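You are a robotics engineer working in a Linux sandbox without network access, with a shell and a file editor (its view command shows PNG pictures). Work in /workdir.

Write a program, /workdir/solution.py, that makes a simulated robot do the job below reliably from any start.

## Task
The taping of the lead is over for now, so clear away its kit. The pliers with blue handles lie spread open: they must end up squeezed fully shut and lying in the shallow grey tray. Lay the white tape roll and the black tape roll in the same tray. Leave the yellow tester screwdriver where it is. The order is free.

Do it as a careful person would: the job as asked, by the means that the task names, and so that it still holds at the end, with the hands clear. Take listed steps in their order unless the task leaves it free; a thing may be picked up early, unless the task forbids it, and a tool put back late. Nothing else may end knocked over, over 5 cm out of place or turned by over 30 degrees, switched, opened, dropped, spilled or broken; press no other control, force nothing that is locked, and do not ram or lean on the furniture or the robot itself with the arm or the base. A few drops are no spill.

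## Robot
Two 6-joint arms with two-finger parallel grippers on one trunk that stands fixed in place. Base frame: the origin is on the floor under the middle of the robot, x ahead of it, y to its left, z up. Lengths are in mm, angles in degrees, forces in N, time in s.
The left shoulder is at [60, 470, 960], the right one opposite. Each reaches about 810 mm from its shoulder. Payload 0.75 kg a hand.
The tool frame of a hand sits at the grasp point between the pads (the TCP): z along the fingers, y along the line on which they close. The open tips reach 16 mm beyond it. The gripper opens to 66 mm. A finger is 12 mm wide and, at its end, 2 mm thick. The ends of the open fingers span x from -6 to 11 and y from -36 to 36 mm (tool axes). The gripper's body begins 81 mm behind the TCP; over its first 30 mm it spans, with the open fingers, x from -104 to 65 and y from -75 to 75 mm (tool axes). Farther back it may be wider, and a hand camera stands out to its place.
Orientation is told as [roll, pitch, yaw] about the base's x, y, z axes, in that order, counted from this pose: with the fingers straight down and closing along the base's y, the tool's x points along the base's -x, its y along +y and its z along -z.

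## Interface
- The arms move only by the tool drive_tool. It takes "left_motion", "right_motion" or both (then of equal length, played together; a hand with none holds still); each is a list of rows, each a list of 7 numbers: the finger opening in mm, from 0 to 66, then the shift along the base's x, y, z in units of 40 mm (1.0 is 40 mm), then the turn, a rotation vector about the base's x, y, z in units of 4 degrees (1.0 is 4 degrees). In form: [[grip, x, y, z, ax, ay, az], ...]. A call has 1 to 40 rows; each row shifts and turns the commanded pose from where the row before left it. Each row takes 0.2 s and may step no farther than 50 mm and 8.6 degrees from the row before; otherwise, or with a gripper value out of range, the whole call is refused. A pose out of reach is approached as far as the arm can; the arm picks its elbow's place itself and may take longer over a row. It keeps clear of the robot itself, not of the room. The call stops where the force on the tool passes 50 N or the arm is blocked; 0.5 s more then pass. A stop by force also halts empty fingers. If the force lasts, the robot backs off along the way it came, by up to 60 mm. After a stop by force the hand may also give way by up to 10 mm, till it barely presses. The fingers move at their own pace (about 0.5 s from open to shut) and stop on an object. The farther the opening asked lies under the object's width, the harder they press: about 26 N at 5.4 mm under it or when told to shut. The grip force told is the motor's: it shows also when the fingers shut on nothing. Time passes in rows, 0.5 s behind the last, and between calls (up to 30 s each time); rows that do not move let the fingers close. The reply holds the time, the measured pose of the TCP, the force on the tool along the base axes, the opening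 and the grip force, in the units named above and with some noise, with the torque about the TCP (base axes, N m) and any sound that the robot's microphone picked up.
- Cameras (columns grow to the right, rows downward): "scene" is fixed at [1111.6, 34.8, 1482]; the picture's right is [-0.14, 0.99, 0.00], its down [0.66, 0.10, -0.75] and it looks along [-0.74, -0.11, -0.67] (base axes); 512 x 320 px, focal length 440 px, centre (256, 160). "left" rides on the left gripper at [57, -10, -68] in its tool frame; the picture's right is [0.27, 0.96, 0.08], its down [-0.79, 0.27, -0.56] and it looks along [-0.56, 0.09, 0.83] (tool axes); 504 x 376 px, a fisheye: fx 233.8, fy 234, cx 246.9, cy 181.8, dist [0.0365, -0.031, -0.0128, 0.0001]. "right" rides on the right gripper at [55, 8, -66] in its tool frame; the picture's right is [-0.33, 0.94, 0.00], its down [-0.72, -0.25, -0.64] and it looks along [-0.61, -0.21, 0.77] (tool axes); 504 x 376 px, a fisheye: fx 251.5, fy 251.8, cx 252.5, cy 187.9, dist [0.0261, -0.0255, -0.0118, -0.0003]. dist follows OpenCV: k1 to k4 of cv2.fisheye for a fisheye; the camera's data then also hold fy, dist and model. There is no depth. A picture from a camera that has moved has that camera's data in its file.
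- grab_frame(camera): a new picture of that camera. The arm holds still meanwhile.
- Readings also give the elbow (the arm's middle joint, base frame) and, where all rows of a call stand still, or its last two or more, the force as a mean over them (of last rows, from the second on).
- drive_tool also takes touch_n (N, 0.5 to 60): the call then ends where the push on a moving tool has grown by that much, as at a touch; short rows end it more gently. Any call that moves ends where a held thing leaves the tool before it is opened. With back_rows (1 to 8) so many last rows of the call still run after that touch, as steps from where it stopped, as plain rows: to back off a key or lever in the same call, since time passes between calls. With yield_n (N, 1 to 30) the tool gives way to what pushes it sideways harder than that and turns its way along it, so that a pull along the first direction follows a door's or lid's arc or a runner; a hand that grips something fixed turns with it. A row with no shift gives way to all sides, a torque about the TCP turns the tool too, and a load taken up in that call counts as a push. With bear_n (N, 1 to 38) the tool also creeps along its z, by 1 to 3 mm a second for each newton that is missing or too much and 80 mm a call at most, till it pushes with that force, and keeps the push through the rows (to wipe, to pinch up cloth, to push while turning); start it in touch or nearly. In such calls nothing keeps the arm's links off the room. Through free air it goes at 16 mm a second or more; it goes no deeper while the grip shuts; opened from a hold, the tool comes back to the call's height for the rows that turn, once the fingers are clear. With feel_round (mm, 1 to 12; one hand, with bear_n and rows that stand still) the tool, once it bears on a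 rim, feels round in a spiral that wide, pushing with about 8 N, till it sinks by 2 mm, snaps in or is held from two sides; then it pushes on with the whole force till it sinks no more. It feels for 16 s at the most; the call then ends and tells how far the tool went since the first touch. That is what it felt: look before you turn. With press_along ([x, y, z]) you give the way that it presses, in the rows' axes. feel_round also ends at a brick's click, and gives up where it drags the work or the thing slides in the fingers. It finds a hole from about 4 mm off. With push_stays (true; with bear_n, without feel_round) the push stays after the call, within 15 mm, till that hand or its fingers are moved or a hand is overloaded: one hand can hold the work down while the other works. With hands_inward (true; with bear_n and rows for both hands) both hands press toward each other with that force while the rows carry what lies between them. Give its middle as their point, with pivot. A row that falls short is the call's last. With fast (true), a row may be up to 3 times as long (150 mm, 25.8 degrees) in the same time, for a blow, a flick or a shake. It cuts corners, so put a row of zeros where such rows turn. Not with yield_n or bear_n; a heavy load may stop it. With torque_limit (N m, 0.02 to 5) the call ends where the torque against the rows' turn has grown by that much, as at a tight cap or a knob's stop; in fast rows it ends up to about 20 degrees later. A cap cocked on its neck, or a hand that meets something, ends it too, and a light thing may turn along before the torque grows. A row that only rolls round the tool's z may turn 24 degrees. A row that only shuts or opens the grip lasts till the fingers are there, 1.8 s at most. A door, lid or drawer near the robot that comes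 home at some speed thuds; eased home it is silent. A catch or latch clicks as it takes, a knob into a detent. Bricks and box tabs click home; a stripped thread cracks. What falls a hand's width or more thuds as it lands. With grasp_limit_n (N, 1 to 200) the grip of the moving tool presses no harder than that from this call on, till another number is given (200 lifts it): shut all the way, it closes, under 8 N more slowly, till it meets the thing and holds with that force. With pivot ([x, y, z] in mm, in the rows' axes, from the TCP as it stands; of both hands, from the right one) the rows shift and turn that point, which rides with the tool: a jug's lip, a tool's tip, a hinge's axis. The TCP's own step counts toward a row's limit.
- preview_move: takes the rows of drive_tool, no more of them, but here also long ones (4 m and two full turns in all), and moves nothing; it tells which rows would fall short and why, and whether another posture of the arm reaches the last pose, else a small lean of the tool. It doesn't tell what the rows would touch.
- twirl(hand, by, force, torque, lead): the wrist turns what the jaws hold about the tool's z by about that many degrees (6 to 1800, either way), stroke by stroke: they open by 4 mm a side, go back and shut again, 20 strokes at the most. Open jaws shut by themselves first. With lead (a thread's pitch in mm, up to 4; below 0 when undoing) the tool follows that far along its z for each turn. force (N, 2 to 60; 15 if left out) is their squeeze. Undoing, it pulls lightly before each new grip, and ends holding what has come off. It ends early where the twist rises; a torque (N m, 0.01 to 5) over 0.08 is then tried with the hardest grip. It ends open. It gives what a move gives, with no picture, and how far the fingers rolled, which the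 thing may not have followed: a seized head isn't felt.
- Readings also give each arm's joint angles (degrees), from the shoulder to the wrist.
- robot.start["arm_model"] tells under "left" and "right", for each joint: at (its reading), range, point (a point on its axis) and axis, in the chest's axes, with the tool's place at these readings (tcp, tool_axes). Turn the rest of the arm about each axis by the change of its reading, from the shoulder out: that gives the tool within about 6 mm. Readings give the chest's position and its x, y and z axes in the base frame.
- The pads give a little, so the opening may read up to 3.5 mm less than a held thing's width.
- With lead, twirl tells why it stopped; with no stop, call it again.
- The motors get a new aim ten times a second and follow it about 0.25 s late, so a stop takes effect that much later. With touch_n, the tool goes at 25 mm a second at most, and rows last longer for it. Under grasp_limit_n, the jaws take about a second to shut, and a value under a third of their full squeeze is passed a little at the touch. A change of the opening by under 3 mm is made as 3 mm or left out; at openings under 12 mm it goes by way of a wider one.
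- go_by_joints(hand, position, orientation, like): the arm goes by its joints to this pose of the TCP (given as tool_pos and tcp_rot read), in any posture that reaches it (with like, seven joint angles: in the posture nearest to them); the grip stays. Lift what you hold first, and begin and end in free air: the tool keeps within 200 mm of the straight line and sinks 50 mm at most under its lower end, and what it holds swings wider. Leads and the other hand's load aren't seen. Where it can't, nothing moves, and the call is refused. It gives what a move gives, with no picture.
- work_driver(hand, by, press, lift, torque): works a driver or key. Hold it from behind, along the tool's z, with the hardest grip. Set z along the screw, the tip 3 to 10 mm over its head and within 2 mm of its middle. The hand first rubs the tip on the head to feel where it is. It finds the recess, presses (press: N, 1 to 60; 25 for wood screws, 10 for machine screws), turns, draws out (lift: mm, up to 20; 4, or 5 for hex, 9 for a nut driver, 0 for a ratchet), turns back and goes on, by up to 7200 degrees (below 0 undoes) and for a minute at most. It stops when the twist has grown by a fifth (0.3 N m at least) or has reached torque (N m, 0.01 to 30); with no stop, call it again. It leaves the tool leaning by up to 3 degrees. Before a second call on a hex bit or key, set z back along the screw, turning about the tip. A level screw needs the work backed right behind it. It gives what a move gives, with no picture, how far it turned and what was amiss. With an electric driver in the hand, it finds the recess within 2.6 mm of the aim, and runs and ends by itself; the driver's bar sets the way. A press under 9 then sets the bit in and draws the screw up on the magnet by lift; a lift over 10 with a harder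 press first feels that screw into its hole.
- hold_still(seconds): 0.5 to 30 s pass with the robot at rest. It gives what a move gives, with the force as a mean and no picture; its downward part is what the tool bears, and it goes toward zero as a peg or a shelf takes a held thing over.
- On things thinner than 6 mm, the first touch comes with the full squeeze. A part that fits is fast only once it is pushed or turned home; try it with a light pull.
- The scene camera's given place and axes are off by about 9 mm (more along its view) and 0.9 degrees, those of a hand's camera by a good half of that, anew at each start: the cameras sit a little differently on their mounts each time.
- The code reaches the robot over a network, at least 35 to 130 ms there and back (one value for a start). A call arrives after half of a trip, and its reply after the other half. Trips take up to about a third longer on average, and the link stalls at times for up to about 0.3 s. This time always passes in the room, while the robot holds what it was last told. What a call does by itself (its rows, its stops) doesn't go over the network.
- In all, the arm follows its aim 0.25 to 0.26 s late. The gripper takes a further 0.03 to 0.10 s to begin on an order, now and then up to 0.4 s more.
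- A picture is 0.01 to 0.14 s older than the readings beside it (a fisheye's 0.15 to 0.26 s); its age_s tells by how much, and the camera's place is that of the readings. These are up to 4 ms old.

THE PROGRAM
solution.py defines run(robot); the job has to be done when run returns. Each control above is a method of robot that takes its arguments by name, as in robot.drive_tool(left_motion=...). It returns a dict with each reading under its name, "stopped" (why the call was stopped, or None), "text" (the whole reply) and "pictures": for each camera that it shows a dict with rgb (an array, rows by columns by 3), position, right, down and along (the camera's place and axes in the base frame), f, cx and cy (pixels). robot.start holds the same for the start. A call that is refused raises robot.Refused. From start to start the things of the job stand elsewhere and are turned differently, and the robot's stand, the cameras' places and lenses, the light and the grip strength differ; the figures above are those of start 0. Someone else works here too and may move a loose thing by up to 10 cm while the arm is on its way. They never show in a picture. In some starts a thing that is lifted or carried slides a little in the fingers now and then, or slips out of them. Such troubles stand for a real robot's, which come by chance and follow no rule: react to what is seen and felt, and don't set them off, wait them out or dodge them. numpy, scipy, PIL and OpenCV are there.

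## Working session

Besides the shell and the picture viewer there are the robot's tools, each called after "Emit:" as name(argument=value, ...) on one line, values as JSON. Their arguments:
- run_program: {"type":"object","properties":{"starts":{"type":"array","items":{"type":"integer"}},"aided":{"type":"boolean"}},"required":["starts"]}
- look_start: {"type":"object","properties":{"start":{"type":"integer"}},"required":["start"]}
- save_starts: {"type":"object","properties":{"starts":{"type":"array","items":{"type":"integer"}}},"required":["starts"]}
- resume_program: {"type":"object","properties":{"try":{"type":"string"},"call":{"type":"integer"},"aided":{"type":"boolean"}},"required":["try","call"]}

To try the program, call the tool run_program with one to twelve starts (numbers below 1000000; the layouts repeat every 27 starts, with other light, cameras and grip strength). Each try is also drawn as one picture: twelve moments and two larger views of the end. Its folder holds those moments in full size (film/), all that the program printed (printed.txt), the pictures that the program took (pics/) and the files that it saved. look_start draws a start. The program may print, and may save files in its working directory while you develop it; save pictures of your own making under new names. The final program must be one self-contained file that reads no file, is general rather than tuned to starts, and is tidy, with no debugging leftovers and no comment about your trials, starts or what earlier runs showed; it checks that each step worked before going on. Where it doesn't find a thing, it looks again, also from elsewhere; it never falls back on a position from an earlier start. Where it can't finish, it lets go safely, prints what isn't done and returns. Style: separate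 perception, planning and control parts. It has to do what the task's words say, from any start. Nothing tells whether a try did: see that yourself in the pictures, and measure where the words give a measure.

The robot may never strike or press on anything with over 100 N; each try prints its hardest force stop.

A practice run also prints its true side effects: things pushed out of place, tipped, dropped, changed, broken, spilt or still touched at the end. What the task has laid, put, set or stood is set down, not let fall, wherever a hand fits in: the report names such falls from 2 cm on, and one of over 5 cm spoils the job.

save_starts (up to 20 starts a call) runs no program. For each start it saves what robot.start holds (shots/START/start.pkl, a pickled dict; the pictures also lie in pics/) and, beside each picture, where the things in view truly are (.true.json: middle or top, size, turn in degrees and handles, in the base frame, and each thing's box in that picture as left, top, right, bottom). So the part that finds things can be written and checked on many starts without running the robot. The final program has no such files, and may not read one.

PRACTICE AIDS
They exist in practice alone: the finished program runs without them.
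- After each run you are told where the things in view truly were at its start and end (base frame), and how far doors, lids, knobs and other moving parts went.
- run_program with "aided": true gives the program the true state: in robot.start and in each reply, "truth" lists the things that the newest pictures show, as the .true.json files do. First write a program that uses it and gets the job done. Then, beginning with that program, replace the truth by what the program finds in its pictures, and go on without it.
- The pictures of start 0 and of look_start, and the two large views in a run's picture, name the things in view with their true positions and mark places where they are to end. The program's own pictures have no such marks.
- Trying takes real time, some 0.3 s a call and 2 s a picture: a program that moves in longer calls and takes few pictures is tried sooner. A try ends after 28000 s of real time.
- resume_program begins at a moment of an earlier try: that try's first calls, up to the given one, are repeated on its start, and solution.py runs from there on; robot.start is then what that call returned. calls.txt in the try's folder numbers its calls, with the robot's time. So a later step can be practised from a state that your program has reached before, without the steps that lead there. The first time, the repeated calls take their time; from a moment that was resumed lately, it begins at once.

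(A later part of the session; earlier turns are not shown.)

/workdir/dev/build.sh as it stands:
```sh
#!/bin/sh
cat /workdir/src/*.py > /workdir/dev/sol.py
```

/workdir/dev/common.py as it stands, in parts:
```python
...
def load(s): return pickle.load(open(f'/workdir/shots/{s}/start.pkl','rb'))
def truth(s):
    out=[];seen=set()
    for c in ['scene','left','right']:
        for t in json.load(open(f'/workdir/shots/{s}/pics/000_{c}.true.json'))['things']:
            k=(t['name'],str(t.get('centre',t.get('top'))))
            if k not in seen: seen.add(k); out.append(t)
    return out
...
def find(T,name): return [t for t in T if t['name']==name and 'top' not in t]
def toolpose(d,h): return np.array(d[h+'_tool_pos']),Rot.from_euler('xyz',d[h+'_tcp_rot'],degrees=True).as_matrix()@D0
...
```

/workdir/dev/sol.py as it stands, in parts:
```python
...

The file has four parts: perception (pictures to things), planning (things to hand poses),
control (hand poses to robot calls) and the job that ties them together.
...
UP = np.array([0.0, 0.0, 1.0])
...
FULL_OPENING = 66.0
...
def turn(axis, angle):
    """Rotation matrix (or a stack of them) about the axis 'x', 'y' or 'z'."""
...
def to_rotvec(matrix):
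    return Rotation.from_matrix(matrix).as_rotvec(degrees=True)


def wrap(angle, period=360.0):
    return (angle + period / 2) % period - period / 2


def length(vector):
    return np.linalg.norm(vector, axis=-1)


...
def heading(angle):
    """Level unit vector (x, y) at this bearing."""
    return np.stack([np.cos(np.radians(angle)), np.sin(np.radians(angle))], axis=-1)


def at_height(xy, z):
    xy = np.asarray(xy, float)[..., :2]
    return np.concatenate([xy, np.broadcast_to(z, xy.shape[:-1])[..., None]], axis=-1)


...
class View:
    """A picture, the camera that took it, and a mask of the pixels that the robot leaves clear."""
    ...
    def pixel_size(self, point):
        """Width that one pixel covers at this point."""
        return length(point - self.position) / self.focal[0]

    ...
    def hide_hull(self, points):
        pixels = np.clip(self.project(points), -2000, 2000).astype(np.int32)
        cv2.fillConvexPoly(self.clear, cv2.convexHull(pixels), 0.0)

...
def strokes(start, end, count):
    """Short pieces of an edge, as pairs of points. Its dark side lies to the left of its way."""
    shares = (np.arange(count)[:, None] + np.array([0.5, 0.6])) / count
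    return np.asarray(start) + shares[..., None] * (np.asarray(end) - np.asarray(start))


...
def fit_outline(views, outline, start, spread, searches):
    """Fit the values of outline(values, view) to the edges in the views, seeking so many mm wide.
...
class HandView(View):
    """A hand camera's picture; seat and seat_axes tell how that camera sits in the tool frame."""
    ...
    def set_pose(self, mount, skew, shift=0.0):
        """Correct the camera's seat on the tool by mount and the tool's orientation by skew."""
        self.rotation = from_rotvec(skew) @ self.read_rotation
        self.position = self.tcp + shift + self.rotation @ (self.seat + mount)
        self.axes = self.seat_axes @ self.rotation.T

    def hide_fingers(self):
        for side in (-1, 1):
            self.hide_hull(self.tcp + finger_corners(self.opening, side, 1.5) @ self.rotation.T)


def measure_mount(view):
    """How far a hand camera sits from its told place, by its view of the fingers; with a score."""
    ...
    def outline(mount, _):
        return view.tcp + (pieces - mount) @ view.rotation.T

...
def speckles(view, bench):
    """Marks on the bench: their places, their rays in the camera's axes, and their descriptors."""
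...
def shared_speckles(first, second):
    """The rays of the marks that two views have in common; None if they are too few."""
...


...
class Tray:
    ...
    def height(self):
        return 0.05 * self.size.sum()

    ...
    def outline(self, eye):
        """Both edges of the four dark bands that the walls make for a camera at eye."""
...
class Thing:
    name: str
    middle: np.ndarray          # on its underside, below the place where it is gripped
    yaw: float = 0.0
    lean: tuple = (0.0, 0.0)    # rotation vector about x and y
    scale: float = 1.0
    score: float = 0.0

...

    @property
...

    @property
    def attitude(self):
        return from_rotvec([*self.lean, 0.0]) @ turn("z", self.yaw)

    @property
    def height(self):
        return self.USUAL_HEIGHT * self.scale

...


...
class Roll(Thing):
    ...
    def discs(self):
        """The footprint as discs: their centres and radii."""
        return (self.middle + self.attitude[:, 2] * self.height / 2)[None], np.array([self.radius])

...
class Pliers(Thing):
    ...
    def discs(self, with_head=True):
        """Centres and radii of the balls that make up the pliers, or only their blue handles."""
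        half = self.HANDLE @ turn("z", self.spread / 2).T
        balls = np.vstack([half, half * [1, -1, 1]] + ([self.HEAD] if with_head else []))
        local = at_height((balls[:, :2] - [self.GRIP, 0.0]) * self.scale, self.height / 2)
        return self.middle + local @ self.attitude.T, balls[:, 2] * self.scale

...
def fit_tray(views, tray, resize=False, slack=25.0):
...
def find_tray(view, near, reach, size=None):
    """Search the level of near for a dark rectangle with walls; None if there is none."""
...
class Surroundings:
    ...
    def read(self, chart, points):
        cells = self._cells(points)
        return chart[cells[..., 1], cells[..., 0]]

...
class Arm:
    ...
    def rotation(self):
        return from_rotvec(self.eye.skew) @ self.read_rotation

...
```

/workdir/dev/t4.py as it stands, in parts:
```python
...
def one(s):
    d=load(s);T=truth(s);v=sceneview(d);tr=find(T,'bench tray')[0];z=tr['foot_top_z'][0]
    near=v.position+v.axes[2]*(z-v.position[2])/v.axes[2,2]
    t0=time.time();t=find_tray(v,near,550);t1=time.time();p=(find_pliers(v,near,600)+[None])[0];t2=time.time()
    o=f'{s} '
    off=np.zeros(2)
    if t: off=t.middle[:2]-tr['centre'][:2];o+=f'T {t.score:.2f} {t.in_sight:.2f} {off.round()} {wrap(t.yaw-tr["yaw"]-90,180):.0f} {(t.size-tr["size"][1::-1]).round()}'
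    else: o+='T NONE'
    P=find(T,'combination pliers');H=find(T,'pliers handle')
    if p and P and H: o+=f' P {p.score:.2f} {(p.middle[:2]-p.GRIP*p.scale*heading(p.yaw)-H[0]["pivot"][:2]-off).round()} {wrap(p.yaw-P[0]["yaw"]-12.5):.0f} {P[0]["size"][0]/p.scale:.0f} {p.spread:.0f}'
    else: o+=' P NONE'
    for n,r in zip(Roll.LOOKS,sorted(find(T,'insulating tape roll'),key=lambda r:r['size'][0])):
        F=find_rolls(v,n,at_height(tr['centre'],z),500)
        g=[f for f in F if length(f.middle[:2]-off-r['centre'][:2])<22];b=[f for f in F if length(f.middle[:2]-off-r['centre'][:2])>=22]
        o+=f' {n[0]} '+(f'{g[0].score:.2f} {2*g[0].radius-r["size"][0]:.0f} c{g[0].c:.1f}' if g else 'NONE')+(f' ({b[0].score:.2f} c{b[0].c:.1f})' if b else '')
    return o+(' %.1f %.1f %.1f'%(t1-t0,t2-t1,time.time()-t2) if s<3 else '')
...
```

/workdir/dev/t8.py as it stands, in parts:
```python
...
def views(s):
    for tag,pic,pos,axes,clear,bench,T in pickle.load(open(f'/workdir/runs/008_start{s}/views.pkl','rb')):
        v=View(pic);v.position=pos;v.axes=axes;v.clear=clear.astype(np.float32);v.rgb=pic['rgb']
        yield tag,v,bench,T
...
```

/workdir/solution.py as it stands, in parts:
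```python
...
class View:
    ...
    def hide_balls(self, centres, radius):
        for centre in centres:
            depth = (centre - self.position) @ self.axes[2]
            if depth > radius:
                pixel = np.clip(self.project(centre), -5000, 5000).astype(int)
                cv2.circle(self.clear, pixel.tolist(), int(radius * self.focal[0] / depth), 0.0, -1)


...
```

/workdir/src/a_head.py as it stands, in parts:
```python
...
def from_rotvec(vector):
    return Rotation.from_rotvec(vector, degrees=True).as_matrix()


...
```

```bash
cd /workdir && cat > dev/ed.py <<'E'
class Ed:
    def __init__(s,n): s.p='/workdir/src/'+n+'.py';s.s=open(s.p).read()
    def __enter__(s): return s
    def __exit__(s,t,*a):
        if t is None: open(s.p,'w').write(s.s)
    def sub(s,a,b):
        assert s.s.count(a)==1,(s.s.count(a),a);s.s=s.s.replace(a,b)
    def span(s,a,b,new):
        assert s.s.count(a)==1,(s.s.count(a),a);i=s.s.index(a);j=len(s.s) if b is None else s.s.index(b,i);s.s=s.s[:i]+new+s.s[j:]
E
cd dev && python - <<'E'
from ed import Ed
with Ed('b_view') as e:
    e.sub("    Returns the values, the share of the outline in sight and how much of that lies on an edge.","    Returns the values and, for each piece of the outline, if it is in sight and if it lies on an edge.")
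    e.sub("    return values, in_sight.any(axis=0).mean(), np.sum(in_sight & (strength > 0.12)) / max(in_sight.sum(), 1)","    return values, in_sight.any(axis=0), np.any(in_sight & (strength > 0.12), axis=0)")
    e.sub('''    mount, _, score = max(fits, key=lambda fit: fit[2])
    return mount, score''','''    mount, _, on_edge = max(fits, key=lambda fit: fit[2].mean())
    return mount, on_edge.mean()''')
    e.span("    def hide_balls(","\n\ndef sample",'''    def without(self, centres, radii):
        """This view with all that lies behind these balls out of sight."""
        view = copy(self)
        view.clear = self.clear.copy()
        for centre, radius in zip(centres, np.broadcast_to(radii, len(centres))):
            if (centre - self.position) @ self.axes[2] > radius:
                view.hide_hull(centre + radius * UNIT_BALL)
        return view
''')
    e.sub("usable\n",'''usable
UNIT_BALL = np.array([turn("z", a) @ turn("y", b)[0] for a, b in product(range(0, 360, 30), range(-90, 91, 30))])
''')
with Ed('a_head') as e:
    e.sub("from dataclasses","from copy import copy\nfrom dataclasses")
with Ed('c_bench') as e:
    e.span("class HandEye","def bare_bench",'''def posture_change(first, second):
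    """A measure, in mm, of how far the arm has moved between two views."""
    return length(first.tcp - second.tcp) + 5 * length(to_rotvec(first.read_rotation @ second.read_rotation.T))


class HandEye:
    """What one hand's pictures tell of its camera's mount, its true orientation and the bench's height.

    The arm's readings drift with its posture, so the last two are found anew with every picture.
    """

    SKEW_DRIFT, PLACE_DRIFT = 0.003, 0.008      # for each mm of posture change

    def __init__(self, picture, tcp, rotation, bench):
        first = View(picture)
        self.seat, self.seat_axes = (first.position - tcp) @ rotation, first.axes @ rotation
        self.mount, self.mount_score = np.zeros(3), 0.0
        self.skew, self.skew_doubt = np.zeros(3), 3.0
        self.bench, self.bench_doubt = bench, 60.0
        self.views = []

    @property
    def knows_bench(self):
        return self.bench_doubt < 5.0

    def take_in(self, picture, opening, load=None):
        """Refine the calibration with a new picture; returns its view, with the pose corrected."""
        view = HandView(picture, self.seat, self.seat_axes, opening)
        if self.mount_score < 0.9 and view.opening > FULL_OPENING - 2:
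            mount, score = measure_mount(view)
            if score > max(self.mount_score, 0.7):
                self.mount, self.mount_score = mount, score
        view.set_pose(self.mount, self.skew)
        view.hide_fingers()
        view.features = speckles(view.without(*load.hull()) if load else view, self.bench)
        change = posture_change(self.views[-1], view) if self.views else 0.0
        self.skew_doubt += self.SKEW_DRIFT * change
        self.bench_doubt += self.PLACE_DRIFT * change
        self.views = [old for old in self.views if 20 < length(old.position - view.position) < 300][-3:] + [view]
        links = [(i, j, shared_speckles(self.views[i], self.views[j]))
                 for i, j in combinations(range(len(self.views)), 2)]
        links = [link for link in links if link[2] is not None]
        if any(j == len(self.views) - 1 for _, j, _ in links):
            self._adjust(links)
        return view

    def _adjust(self, links):
        """Turn and shift the views, and lift the bench, till the shared marks fall together."""
        views = self.views
        changes = np.array([[posture_change(a, b)] for a, b in zip(views, views[1:])])

        def on_bench(view, rays, bench):
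            rays = rays @ view.axes
            return view.position + rays * (bench - view.position[2]) / rays[:, 2:]

        def misfit(values):
            bench, (skews, shifts) = values[0], values[1:].reshape(2, -1, 3)
            for view, skew, shift in zip(views, skews, shifts):
                view.set_pose(self.mount, skew, shift)
            parts = [(bench - self.bench) / self.bench_doubt, (skews[-1] - self.skew) / self.skew_doubt,
                     shifts[-1] / 0.05, np.diff(shifts, axis=0) / (0.3 + self.PLACE_DRIFT * changes),
                     np.diff(skews, axis=0) / (0.15 + self.SKEW_DRIFT * changes)]
            for i, j, (rays_i, rays_j) in links:
                a, b = on_bench(views[i], rays_i, bench), on_bench(views[j], rays_j, bench)
                parts.append((a - b)[:, :2] / np.hypot(views[i].pixel_size(a), views[j].pixel_size(b))[:, None])
            return np.concatenate([np.ravel(part) for part in parts])

        start = np.r_[self.bench, np.tile(self.skew, len(views)), np.zeros(3 * len(views))]
        values = least_squares(misfit, start, max_nfev=30).x
        bench, skew = values[0], values[1:].reshape(2, -1, 3)[0, -1]
        believable = abs(bench - self.bench) < 12 + 2.5 * self.bench_doubt and length(skew) < 15
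        if believable:
            self.bench, self.bench_doubt, self.skew, self.skew_doubt = bench, 2.5, skew, 0.7
        misfit(values if believable else start)


''')
with Ed('d_things') as e:
    e.sub('''    score: float = 0.0
    in_sight: float = 0.0
''','''    score: float = 0.0
    sides_seen: int = 0
''')
    e.span("        outside, inside = [], []","\n\n@dataclass",'''        pieces = []
        for side in range(4):
            ends = [side, (side + 1) % 4]
            faces_eye = int(heading(self.yaw + 90 * side) @ (eye - outer[0][side])[:2] > 0)
            pieces += [strokes(*outer[1 - faces_eye][ends], 24), strokes(*inner[faces_eye][ends[::-1]], 16)[2:-2]]
        return np.concatenate(pieces)
''')
    e.span("def fit_tray","def find_tray",'''def fit_tray(views, tray, resize=False, slack=25.0):
    """The tray near where it is thought to be; its score is 0 unless the sides in sight fix its place.

    With resize its size is measured, otherwise the height at which it stands.
    """
    def model(values):
        return Tray(values[:3], values[3], values[4:])

    spread = np.r_[0.6 * slack, 0.6 * slack, 0.01 if resize else 2.0, 0.3 * slack, [15.0 if resize else 0.01] * 2]
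    values, in_sight, on_edge = fit_outline(views, lambda values, view: model(values).outline(view.position),
                                            [*tray.middle, tray.yaw, *tray.size], spread, np.geomspace(slack, 2.0, 5))
    in_sight, on_edge = (flags.reshape(4, -1).sum(axis=1) for flags in (in_sight, on_edge))
    seen, missing = on_edge >= np.maximum(0.35 * in_sight, 6), on_edge < 0.35 * in_sight - 3
    fixed = seen[::2].any() and seen[1::2].any() and not missing.any()
    return replace(model(values), score=fixed * on_edge.sum() / (in_sight.sum() + 10), sides_seen=seen.sum())


''')
    e.span("    fits = [fit for fit in fits if fit.score > 0.6 and fit.in_sight","\n\ndef fit_rendering",'''    fits = [fit for fit in fits if fit.score > 0.5 and fit.sides_seen >= (4 if size is None else 3)
            and np.all(np.abs(fit.size / Tray.USUAL_SIZE - 1) < 0.25)]
    return max(fits, key=lambda fit: fit.score, default=None)
''')
    e.sub('''        self.__dict__['c']=face-hole
        return True
''','''        return face - hole > 0.62 if self.name == "white roll" else face - hole < 0.58
''')
    e.sub('''    score: float = 0.0

    @property
    def attitude''','''    score: float = 0.0

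    SURE_SCORE = {"pliers": 0.85, "white roll": 0.75, "black roll": 0.56}

    @property
    def is_sure(self):
        return self.score > self.SURE_SCORE[self.name]

    @property
    def attitude''')
    e.sub('''        return self.USUAL_HEIGHT * self.scale
''','''        return self.USUAL_HEIGHT * self.scale

    def hull(self):
        """Balls that enclose the thing: their centres and radii."""
        centres, radii = self.discs()
        return centres, radii + 4.0
''')
E
./build.sh; export OMP_NUM_THREADS=1 OPENBLAS_NUM_THREADS=1; cat > t12.py <<'E'
from common import *
from sol import *
from multiprocessing import Pool
import re
def one(s):
    T0=truth(s);tr=find(T0,'bench tray')[0];z0=tr['foot_top_z'][0];d=load(s);h='right' if s==6 else 'left'
    W=[];w=66
    for l in open(f'/workdir/runs/008_start{s}/log.txt'):
        if re.match(r'    \d',l): w=float(l.split()[-1])
        elif l.split()[0] in 'tray high mid hover held placed end'.split(): W.append(w)
    eye=HandEye(d['pictures'][h],*toolpose(d,h),z0+40);eye.take_in(d['pictures'][h],66);O=[];tray=None
    for k,((tag,pic,*_,T),w) in enumerate(zip(pickle.load(open(f'/workdir/runs/008_start{s}/views.pkl','rb')),W)):
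        ld=None
        if tag=='held':
            v=HandView(pic,eye.seat,eye.seat_axes,w);ld=Roll(name='white roll',middle=v.tcp+v.rotation@[2.5,0,8]-8*UP,scale=(w+2)/49)
        v=eye.take_in(pic,w,ld)
        if ld: v=v.without(*ld.hull())
        o=f'{s} {tag:7} {eye.bench-z0:5.1f} {eye.bench_doubt:.1f} {eye.skew}'
        if k==1:
            tray=fit_tray(eye.views[-2:],find_tray(v,at_height(tr['centre'],eye.bench),200),True);f=tray;o+=f' size {tray.size-tr["size"][1::-1]}'
        elif k>1:
            f=fit_tray([v],replace(tray,middle=at_height(tray.middle,eye.bench)))
            g=find_tray(v,at_height(tray.middle+50,eye.bench),140,tray.size);o+=' find '+(f'{length(g.middle-f.middle):.0f}' if g else '-')
        if k>0: o+=f' T {f.score:.2f} {f.sides_seen} {(f.middle-at_height(tr["centre"],eye.bench)).round()} {wrap(f.yaw-tr["yaw"]-90,180):.1f}'
        O.append(o)
    return '\n'.join(O)
for o in Pool(2).imap(one,(1,3,6)): print(o)
E
time python t12.py
```

```text
1 tray      0.7 2.5 [-1.21  0.35  1.93]
1 tray      0.7 2.5 [-1.23  0.27  2.39] size [-44.48  32.98] T 0.80 4 [2. 2. 0.] 89.5
1 high      0.5 2.5 [-0.87 -0.04  3.28] find 0 T 0.79 4 [1. 7. 2.] -89.8
1 high      0.6 2.5 [-0.71 -0.1   3.34] find - T 0.76 2 [ 2.  6. -0.] 89.9
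1 mid       0.0 2.5 [-1.09  0.21  3.4 ] find - T 0.00 1 [ 2.  5. -0.] -89.8
1 hover     0.2 2.5 [-1.02  0.17  3.29] find - T 0.00 0 [ 2.  5. -0.] -89.7
1 held      0.4 2.5 [-1.06  0.06  3.22] find - T 0.00 1 [ 2.  5. -0.] -89.9
1 held      0.4 7.8 [-1.06  0.06  3.22] find 0 T 0.78 3 [3. 3. 1.] -89.7
1 placed    0.4 8.5 [-1.06  0.06  3.22] find 0 T 0.79 4 [-0.  1.  2.] -89.1
1 high     -0.0 2.5 [-0.48 -0.12  3.43] find - T 0.00 1 [ 2.  6. -0.] -89.5
1 high      0.5 2.5 [-0.47 -0.18  3.33] find - T 0.00 0 [ 2.  6. -0.] -89.0
1 mid       1.1 2.5 [-1.05 -0.13  3.24] find - T 0.00 0 [2. 2. 0.] 89.5
1 hover     0.5 2.5 [-0.98 -0.18  3.24] find - T 0.00 0 [2. 2. 0.] 89.5
1 held     -0.2 2.5 [-1.01 -0.25  3.24] find - T 0.00 0 [2. 2. 0.] 89.5
1 held     -0.2 5.2 [-1.01 -0.25  3.24] find 0 T 0.61 2 [2. 1. 4.] -88.7
1 placed   -0.2 5.8 [-1.01 -0.25  3.24] find 0 T 0.65 4 [2. 3. 3.] -89.0
1 end      -0.2 9.8 [-1.01 -0.25  3.24] find 0 T 0.76 4 [1. 2. 1.] -89.5
3 tray     -6.3 2.5 [-1.12  3.7  -0.77]
3 tray     -5.6 2.5 [-1.08  3.7  -0.96] size [-3.12 -1.46] T 0.85 4 [ 2. -6. -0.] 0.5
3 high     -2.5 2.5 [-0.86  4.69 -0.36] find 0 T 0.80 4 [ 0. -6. -0.] 0.6
3 high     -1.6 2.5 [-1.22  4.68 -0.09] find 0 T 0.86 4 [ 1. -5. -1.] 0.6
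3 mid     -11.8 2.5 [-4.12  4.69  0.24] find - T 0.00 1 [ 1. -6. -0.] 0.7
3 hover   -11.7 2.5 [-3.83  4.88  0.38] find - T 0.00 1 [-6. -6. -0.] -1.0
3 held    -12.0 2.5 [-3.87  4.94  0.43] find - T 0.00 1 [ 0. -6. -0.] 2.2
3 held    -12.0 7.5 [-3.87  4.94  0.43] find - T 0.00 2 [-12. -10.   5.] -0.5
3 placed   -0.7 2.5 [-3.22  4.64  0.68] find 0 T 0.76 4 [ -7. -17.  -4.] 2.5
3 high     -0.7 6.6 [-3.22  4.64  0.68] find - T 0.00 0 [ 2. -6.  0.] 0.5
3 high     -1.3 2.5 [-3.23  4.12  0.58] find - T 0.00 1 [ 8. -2. -0.] 2.1
3 mid     -13.3 2.5 [-5.92  1.9   0.61] find 0 T 0.87 3 [-2. -2.  1.] 0.7
3 hover   -12.7 2.5 [-5.83  2.07  0.76] find - T 0.73 2 [-6. -4.  0.] -0.2
3 held    -12.3 2.5 [-5.94  2.01  0.77] find - T 0.68 2 [ 0. -8. -1.] 1.3
3 held    -12.3 8.2 [-5.94  2.01  0.77] find - T 0.00 1 [  4. -21.   0.] 4.6
3 placed    2.9 2.5 [-1.43  4.05  2.03] find 0 T 0.81 3 [ -0. -17.  -3.] 3.1
3 end       2.3 2.5 [-1.72  4.07 -1.82] find 0 T 0.76 4 [ -1. -10.  -5.] -0.4
6 tray      7.0 2.5 [ 0.87 -1.23  0.68]
6 tray      5.6 2.5 [ 1.04 -1.22  0.71] size [-13.21 -11.26] T 0.87 4 [-4.  3.  0.] 0.6
6 high      0.6 2.5 [ 1.07 -0.88  0.01] find - T 0.67 2 [ 5.  3. -0.] 0.3
6 high     -0.8 2.5 [ 1.26 -1.17 -0.17] find - T 0.63 2 [ 5.  3. -0.] -0.2
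6 mid      -3.9 2.5 [ 0.83 -1.17 -0.55] find - T 0.00 0 [-4.  3.  0.] 0.6
6 hover    -4.8 2.5 [ 0.91 -1.01 -0.24] find - T 0.00 0 [-4.  3.  0.] 0.6
6 held     -3.9 2.5 [ 0.98 -1.06 -0.01] find - T 0.00 0 [-4.  3.  0.] 0.6
6 held     -3.9 5.5 [ 0.98 -1.06 -0.01] find - T 0.80 2 [-3. 21. -2.] -0.3
6 placed   -3.9 6.1 [ 0.98 -1.06 -0.01] find - T 0.79 2 [-3. 13. -0.] 0.4
6 high     -2.1 2.5 [ 1.45 -0.5  -0.75] find - T 0.67 2 [-4. -0. -1.] -0.3
6 high     -1.6 2.5 [ 1.14 -0.79 -0.55] find - T 0.63 2 [ 3.  3. -0.] -0.1
6 mid      -4.8 2.5 [ 0.91 -1.36 -0.2 ] find - T 0.00 0 [-4.  3.  0.] 0.6
6 hover    -5.3 2.5 [ 0.78 -1.41 -0.04] find - T 0.00 0 [-4.  3.  0.] 0.6
6 held     -6.3 2.5 [ 0.75 -1.44  0.11] find - T 0.00 0 [-4.  3.  0.] 0.6
6 held     -6.3 6.2 [ 0.75 -1.44  0.11] find 1 T 0.75 3 [33. 17. -7.] -0.0
6 placed   -6.3 6.8 [ 0.75 -1.44  0.11] find - T 0.72 2 [13.  8. -0.] 1.2
6 end      -3.4 2.5 [ 1.55 -1.9   1.61] find 0 T 0.76 3 [-0.  5.  8.] 1.2
real	0m38.062s
user	0m57.774s
sys	0m0.880s
```

```bash
cd /workdir/dev && python - <<'E'
from ed import Ed
with Ed('b_view') as e:
    e.sub('''        self.position = np.array(picture["position"], float)
''','''        self.position = self.pivot = np.array(picture["position"], float)
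''')
    e.sub("        self.tcp = self.position - self.rotation @ seat","        self.tcp = self.pivot = self.position - self.rotation @ seat")
    e.sub('''    """A picture, the camera that took it, and a mask of the pixels that the robot leaves clear."""''','''    """A picture, the camera that took it, and a mask of the pixels that the robot leaves clear.

    The camera's told orientation errs by a small turn about the pivot.
    """''')
with Ed('c_bench') as e:
    e.sub("0.003, 0.008  ","0.003, 0.012  ")
    e.sub("self.bench_doubt < 5.0","self.bench_doubt < 9.0")
    e.sub("            self.bench, self.bench_doubt, self.skew, self.skew_doubt = bench, 2.5, skew, 0.7\n","""            self.skew, self.skew_doubt = skew, 0.7
            self.bench, self.bench_doubt = bench, 0.018 * (views[-1].position[2] - bench)
""")
with Ed('d_things') as e:
    e.sub("# bearing of its long sides","# bearing of its length")
    e.span("def fit_tray","    in_sight, on_edge = (flags",'''def fit_tray(views, tray, resize=False, doubt=15.0):
    """The tray near where it is thought to be; its score is 0 unless the sides in sight fix its place.

    With resize its size is measured. Otherwise small errors of scale, height and tilt are allowed
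    for, so that a far side, seen at a flat angle, doesn't shift the tray much.
    """
    def model(values):
        return Tray(at_height(values[:2], tray.middle[2]), values[2], values[3:] if resize else tray.size)

    def outline(values, view):
        pieces = model(values).outline(view.position)
        if resize:
            return pieces
        pieces = pieces + values[3] * (pieces - model(values).middle) + values[4] * UP
        return view.pivot + (pieces - view.pivot) @ from_rotvec([*values[5:], 0.0])

    start = np.r_[tray.middle[:2], tray.yaw, tray.size if resize else np.zeros(4)]
    spread = np.r_[doubt, doubt, 0.4 * doubt, [15.0, 15.0] if resize else [0.02, 5.0, 1.5, 1.5]] / 3
    values, in_sight, on_edge = fit_outline(views, outline, start, spread, np.geomspace(25.0, 2.0, 5))
''')
E
./build.sh; export OMP_NUM_THREADS=1 OPENBLAS_NUM_THREADS=1; sed -i 's/f=fit_tray(\[v\],replace(tray,middle=at_height(tray.middle,eye.bench)))/f=fit_tray([v],replace(tray,middle=at_height(tray.middle,eye.bench)),doubt=6)/' t12.py; time python t12.py | grep -v 'T 0.00 [01]'
```

```text
1 tray      1.7 4.6 [-1.22  0.4   1.69]
1 tray      1.3 4.6 [-1.29  0.28  2.09] size [-44.83  32.62] T 0.81 4 [2. 2. 0.] 89.2
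1 high      0.4 3.8 [-0.82 -0.07  2.98] find 2 T 0.80 4 [1. 5. 0.] 89.7
1 high      0.6 3.6 [-0.69 -0.07  3.16] find - T 0.69 2 [2. 3. 0.] 89.8
1 held      0.5 10.0 [-1.06  0.04  3.25] find 1 T 0.76 3 [2. 3. 0.] -89.7
1 placed    0.5 11.0 [-1.06  0.04  3.25] find 1 T 0.78 4 [0. 1. 0.] -89.2
1 held      0.1 6.2 [-1.07 -0.18  3.2 ] find 1 T 0.65 3 [1. 2. 0.] -89.5
1 placed    0.1 7.0 [-1.07 -0.18  3.2 ] find 0 T 0.66 4 [-0.  3.  0.] -89.7
1 end       0.1 12.9 [-1.07 -0.18  3.2 ] find 0 T 0.78 4 [1. 3. 0.] -89.6
3 tray     -5.1 4.7 [-1.13  3.67 -0.48]
3 tray     -4.3 4.6 [-1.18  3.8  -0.68] size [-4.54 -2.55] T 0.85 4 [ 2. -5.  0.] 0.9
3 high     -1.6 4.0 [-0.89  4.65 -0.34] find 1 T 0.80 4 [-0. -6.  0.] 0.7
3 high     -1.1 3.9 [-1.18  4.73 -0.16] find 0 T 0.86 4 [-0. -6.  0.] 0.8
3 held    -11.7 9.3 [-4.01  4.82  0.35] find - T 0.00 2 [-8. -8.  0.] 1.3
3 placed   -0.6 2.6 [-3.36  4.61  0.59] find 8 T 0.00 3 [-4. -8.  0.] 1.8
3 mid     -13.1 2.1 [-5.92  1.96  0.54] find 4 T 0.87 3 [-1. -4.  0.] 0.6
3 hover   -12.6 1.4 [-5.92  2.13  0.64] find 24 T 0.71 2 [-1. -4.  0.] 0.7
3 held    -12.2 1.7 [-6.04  2.03  0.66] find - T 0.66 2 [ 1. -6.  0.] 0.8
3 placed    3.2 2.6 [-1.75  4.01  1.56] find 5 T 0.82 3 [  1. -12.   0.] 1.3
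3 end       2.3 4.1 [-1.92  4.18 -1.51] find 1 T 0.79 4 [ 0. -7.  0.] -0.2
6 tray      7.0 4.9 [ 0.85 -1.22  0.68]
6 tray      4.1 5.0 [ 1.02 -1.41  0.6 ] size [-52.21  30.51] T 0.86 4 [-3.  2.  0.] -89.5
6 high     -0.5 3.7 [ 1.19 -1.09  0.09] find - T 0.62 2 [1. 4. 0.] -89.5
6 high     -1.1 3.7 [ 1.25 -1.54 -0.08] find - T 0.66 2 [1. 4. 0.] -89.7
6 held     -4.5 6.2 [ 0.97 -1.5  -0.28] find - T 0.79 2 [-1.  8.  0.] -89.4
6 placed   -4.5 7.0 [ 0.97 -1.5  -0.28] find - T 0.80 2 [-2.  6.  0.] -89.4
6 high      0.1 3.6 [ 0.38 -0.19 -1.08] find - T 0.61 2 [-4.  0.  0.] -89.7
6 high      0.2 3.6 [ 0.74 -0.49 -0.85] find - T 0.54 2 [-2.  3.  0.] -89.6
6 held     -4.1 7.0 [ 0.47 -1.21  0.23] find 36 T 0.63 2 [-0.  5.  0.] -89.3
6 placed   -4.1 7.9 [ 0.47 -1.21  0.23] find - T 0.75 2 [0. 4. 0.] -88.9
6 end      -3.5 4.6 [ 4.87 -5.09  3.5 ] find 8 T 0.77 3 [5. 9. 0.] -88.7
real	0m43.636s
user	1m6.783s
sys	0m1.005s
```

```bash
cd /workdir/dev; export OMP_NUM_THREADS=1 OPENBLAS_NUM_THREADS=1; sed 's/^        believable = /        r=misfit(values);n=7+6*len(changes);self.dbg=f"{[(i,j,len(l[0])) for i,j,l in links]} prior {np.sum(r[:n]**2):.1f} rms {r[n:].std():.2f} max {abs(r[n:]).max():.1f}"\n        believable = /' -i sol.py; sed "s/^        O.append(o)/        O.append(o.split(' size')[0].split(' find')[0]+' '+eye.__dict__.pop('dbg',''))/; s/g=find_tray(v,at_height(tray.middle+50,eye.bench),140,tray.size)/g=None/" t12.py > t13.py; python t13.py; ./build.sh
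```

```text
1 tray      1.7 4.6 [-1.22  0.4   1.69] [(0, 1, 73)] prior 0.8 rms 0.26 max 0.7
1 tray      1.3 4.6 [-1.29  0.28  2.09] [(0, 1, 73), (0, 2, 76), (1, 2, 73)] prior 1.3 rms 0.24 max 0.8
1 high      0.5 3.8 [-0.88 -0.    2.99] [(0, 1, 73), (0, 2, 76), (0, 3, 63), (1, 2, 73), (1, 3, 76), (2, 3, 79)] prior 2.0 rms 0.24 max 0.8
1 high      1.0 3.6 [-0.79  0.13  3.04] [(0, 1, 73), (0, 2, 76), (0, 3, 76), (1, 2, 79), (1, 3, 66), (2, 3, 77)] prior 0.9 rms 0.24 max 0.8
1 mid       0.4 2.5 [-1.19  0.33  3.27] [(0, 1, 79), (0, 2, 66), (0, 3, 45), (1, 2, 78), (1, 3, 77), (2, 3, 66)] prior 1.0 rms 0.28 max 1.0
1 hover     0.3 1.7 [-1.02  0.14  3.23] [(0, 1, 78), (0, 2, 77), (0, 3, 51), (1, 2, 66), (1, 3, 57), (2, 3, 80)] prior 1.0 rms 0.31 max 1.0
1 held      0.5 2.0 [-1.05  0.14  3.22] [(0, 1, 78), (0, 2, 77), (0, 3, 74), (1, 2, 66), (1, 3, 53), (2, 3, 72)] prior 0.7 rms 0.29 max 1.0
1 held      0.5 10.0 [-1.05  0.14  3.22] 
1 placed    0.5 11.0 [-1.05  0.14  3.22] 
1 high      0.2 3.7 [-0.66 -0.14  3.3 ] [(0, 3, 58)] prior 0.0 rms 0.30 max 0.9
1 high      1.2 3.6 [-0.61 -0.12  3.24] [(2, 3, 79)] prior 0.3 rms 0.26 max 0.8
1 mid       1.5 2.5 [-1.11 -0.2   3.18] [(1, 2, 79), (1, 3, 68), (2, 3, 57)] prior 0.6 rms 0.29 max 0.9
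1 hover     0.6 1.8 [-1.02 -0.22  3.18] [(0, 1, 79), (0, 2, 68), (0, 3, 44), (1, 2, 57), (1, 3, 47), (2, 3, 65)] prior 1.1 rms 0.31 max 1.0
1 held      0.1 2.0 [-1.03 -0.35  3.17] [(0, 1, 79), (0, 2, 68), (0, 3, 42), (1, 2, 57), (1, 3, 63), (2, 3, 72)] prior 4.2 rms 0.29 max 1.0
1 held      0.1 6.2 [-1.03 -0.35  3.17] 
1 placed    0.1 7.0 [-1.03 -0.35  3.17] [(0, 1, 28)] prior 345.0 rms 0.78 max 2.8
1 end       0.1 12.9 [-1.03 -0.35  3.17] [(0, 1, 28), (1, 2, 52)] prior 330.1 rms 0.68 max 3.3
3 tray     -5.1 4.7 [-1.13  3.67 -0.48] [(0, 1, 76)] prior 2.6 rms 0.19 max 0.6
3 tray     -4.3 4.6 [-1.18  3.8  -0.68] [(0, 1, 76), (0, 2, 74), (1, 2, 80)] prior 2.8 rms 0.18 max 0.6
3 high     -1.6 4.0 [-0.89  4.65 -0.34] [(0, 1, 76), (0, 2, 74), (0, 3, 80), (1, 2, 80), (1, 3, 69), (2, 3, 74)] prior 5.0 rms 0.18 max 0.7
3 high     -1.3 3.9 [-1.15  4.73 -0.13] [(0, 1, 80), (0, 2, 69), (0, 3, 63), (1, 2, 74), (1, 3, 74), (2, 3, 79)] prior 4.8 rms 0.18 max 0.8
3 mid     -12.0 2.2 [-4.05  4.74  0.08] [(0, 1, 74), (0, 2, 74), (0, 3, 73), (1, 2, 79), (1, 3, 58), (2, 3, 32)] prior 10.4 rms 0.23 max 0.9
3 hover   -11.8 1.5 [-3.9   4.74  0.22] [(0, 1, 79), (0, 2, 58), (1, 2, 32), (2, 3, 56)] prior 8.9 rms 0.27 max 0.8
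3 held    -11.8 1.8 [-4.02  4.82  0.31] [(0, 1, 79), (0, 2, 58), (0, 3, 24), (1, 2, 32), (2, 3, 53)] prior 8.2 rms 0.26 max 0.9
3 held    -11.8 9.3 [-4.02  4.82  0.31] 
3 placed   -0.7 2.6 [-3.37  4.6   0.55] [(0, 1, 53), (2, 3, 28)] prior 7.5 rms 0.27 max 0.8
3 high     -0.7 8.8 [-3.37  4.6   0.55] 
3 high     -1.0 3.9 [-3.34  4.28  0.33] [(0, 1, 28), (2, 3, 79)] prior 5.6 rms 0.22 max 0.7
3 mid     -13.0 2.1 [-6.04  1.95  0.37] [(1, 2, 79), (1, 3, 72), (2, 3, 61)] prior 10.8 rms 0.24 max 0.9
3 hover   -12.6 1.4 [-5.9   2.12  0.5 ] [(0, 1, 79), (0, 2, 71), (1, 2, 61), (1, 3, 23), (2, 3, 65)] prior 11.2 rms 0.24 max 0.9
3 held    -12.4 1.7 [-6.02  2.01  0.52] [(0, 1, 79), (0, 2, 71), (0, 3, 73), (1, 2, 61), (1, 3, 49), (2, 3, 80)] prior 11.7 rms 0.24 max 0.8
3 held    -12.4 10.2 [-6.02  2.01  0.52] 
3 placed    2.9 2.6 [-1.33  4.05  1.7 ] [(1, 2, 50)] prior 5.5 rms 0.31 max 1.2
3 end       2.2 4.1 [-1.82  4.05 -1.33] [(0, 3, 71), (1, 2, 51), (2, 3, 48)] prior 10.4 rms 0.26 max 1.3
6 tray      7.0 4.9 [ 0.85 -1.22  0.68] [(0, 1, 38)] prior 0.6 rms 0.34 max 0.8
6 tray      4.1 5.0 [ 1.02 -1.41  0.6 ] [(0, 1, 38), (0, 2, 56), (1, 2, 64)] prior 2.3 rms 0.31 max 0.8
6 high     -0.5 3.7 [ 1.19 -1.09  0.09] [(0, 1, 38), (0, 2, 56), (1, 2, 64), (1, 3, 44), (2, 3, 58)] prior 3.0 rms 0.30 max 1.0
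6 high     -1.1 3.7 [ 1.25 -1.54 -0.08] [(0, 1, 63), (0, 2, 44), (0, 3, 28), (1, 2, 58), (1, 3, 42), (2, 3, 79)] prior 1.7 rms 0.27 max 1.0
6 mid      -4.3 2.1 [ 0.84 -1.48 -0.51] [(0, 1, 58), (0, 2, 42), (1, 2, 79), (1, 3, 72), (2, 3, 77)] prior 3.4 rms 0.30 max 1.0
6 hover    -5.1 1.4 [ 0.84 -1.23 -0.37] [(0, 1, 78), (0, 2, 72), (1, 2, 77), (2, 3, 49)] prior 6.2 rms 0.32 max 1.0
6 held     -4.8 1.6 [ 0.76 -1.34 -0.24] [(0, 1, 79), (0, 2, 72), (1, 2, 77), (2, 3, 59)] prior 8.3 rms 0.31 max 1.0
6 held     -4.8 6.2 [ 0.76 -1.34 -0.24] 
6 placed   -4.8 7.0 [ 0.76 -1.34 -0.24] 
6 high     -1.4 3.6 [ 0.89 -1.2  -1.13] [(2, 3, 46)] prior 0.4 rms 0.33 max 0.7
6 high     -1.1 3.6 [ 1.   -1.3  -0.84] [(1, 2, 46), (1, 3, 77), (2, 3, 72)] prior 1.0 rms 0.32 max 0.8
6 mid      -4.5 1.9 [ 0.71 -1.38 -0.31] [(0, 1, 46), (0, 2, 77), (1, 2, 72), (1, 3, 67), (2, 3, 51)] prior 3.2 rms 0.34 max 1.1
6 hover    -4.6 1.2 [ 0.75 -1.21 -0.16] [(0, 1, 72), (0, 2, 67), (1, 2, 51), (2, 3, 27)] prior 2.6 rms 0.35 max 1.1
6 held     -5.2 1.5 [ 0.82 -1.28  0.  ] [(0, 1, 72), (0, 2, 67), (1, 2, 51), (2, 3, 69)] prior 3.7 rms 0.34 max 1.1
6 held     -5.2 7.0 [ 0.82 -1.28  0.  ] 
6 placed   -5.2 7.9 [ 0.82 -1.28  0.  ] 
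6 end      -2.3 4.6 [ 1.28 -1.5   1.05] [(2, 3, 34)] prior 1.3 rms 0.31 max 0.8
```

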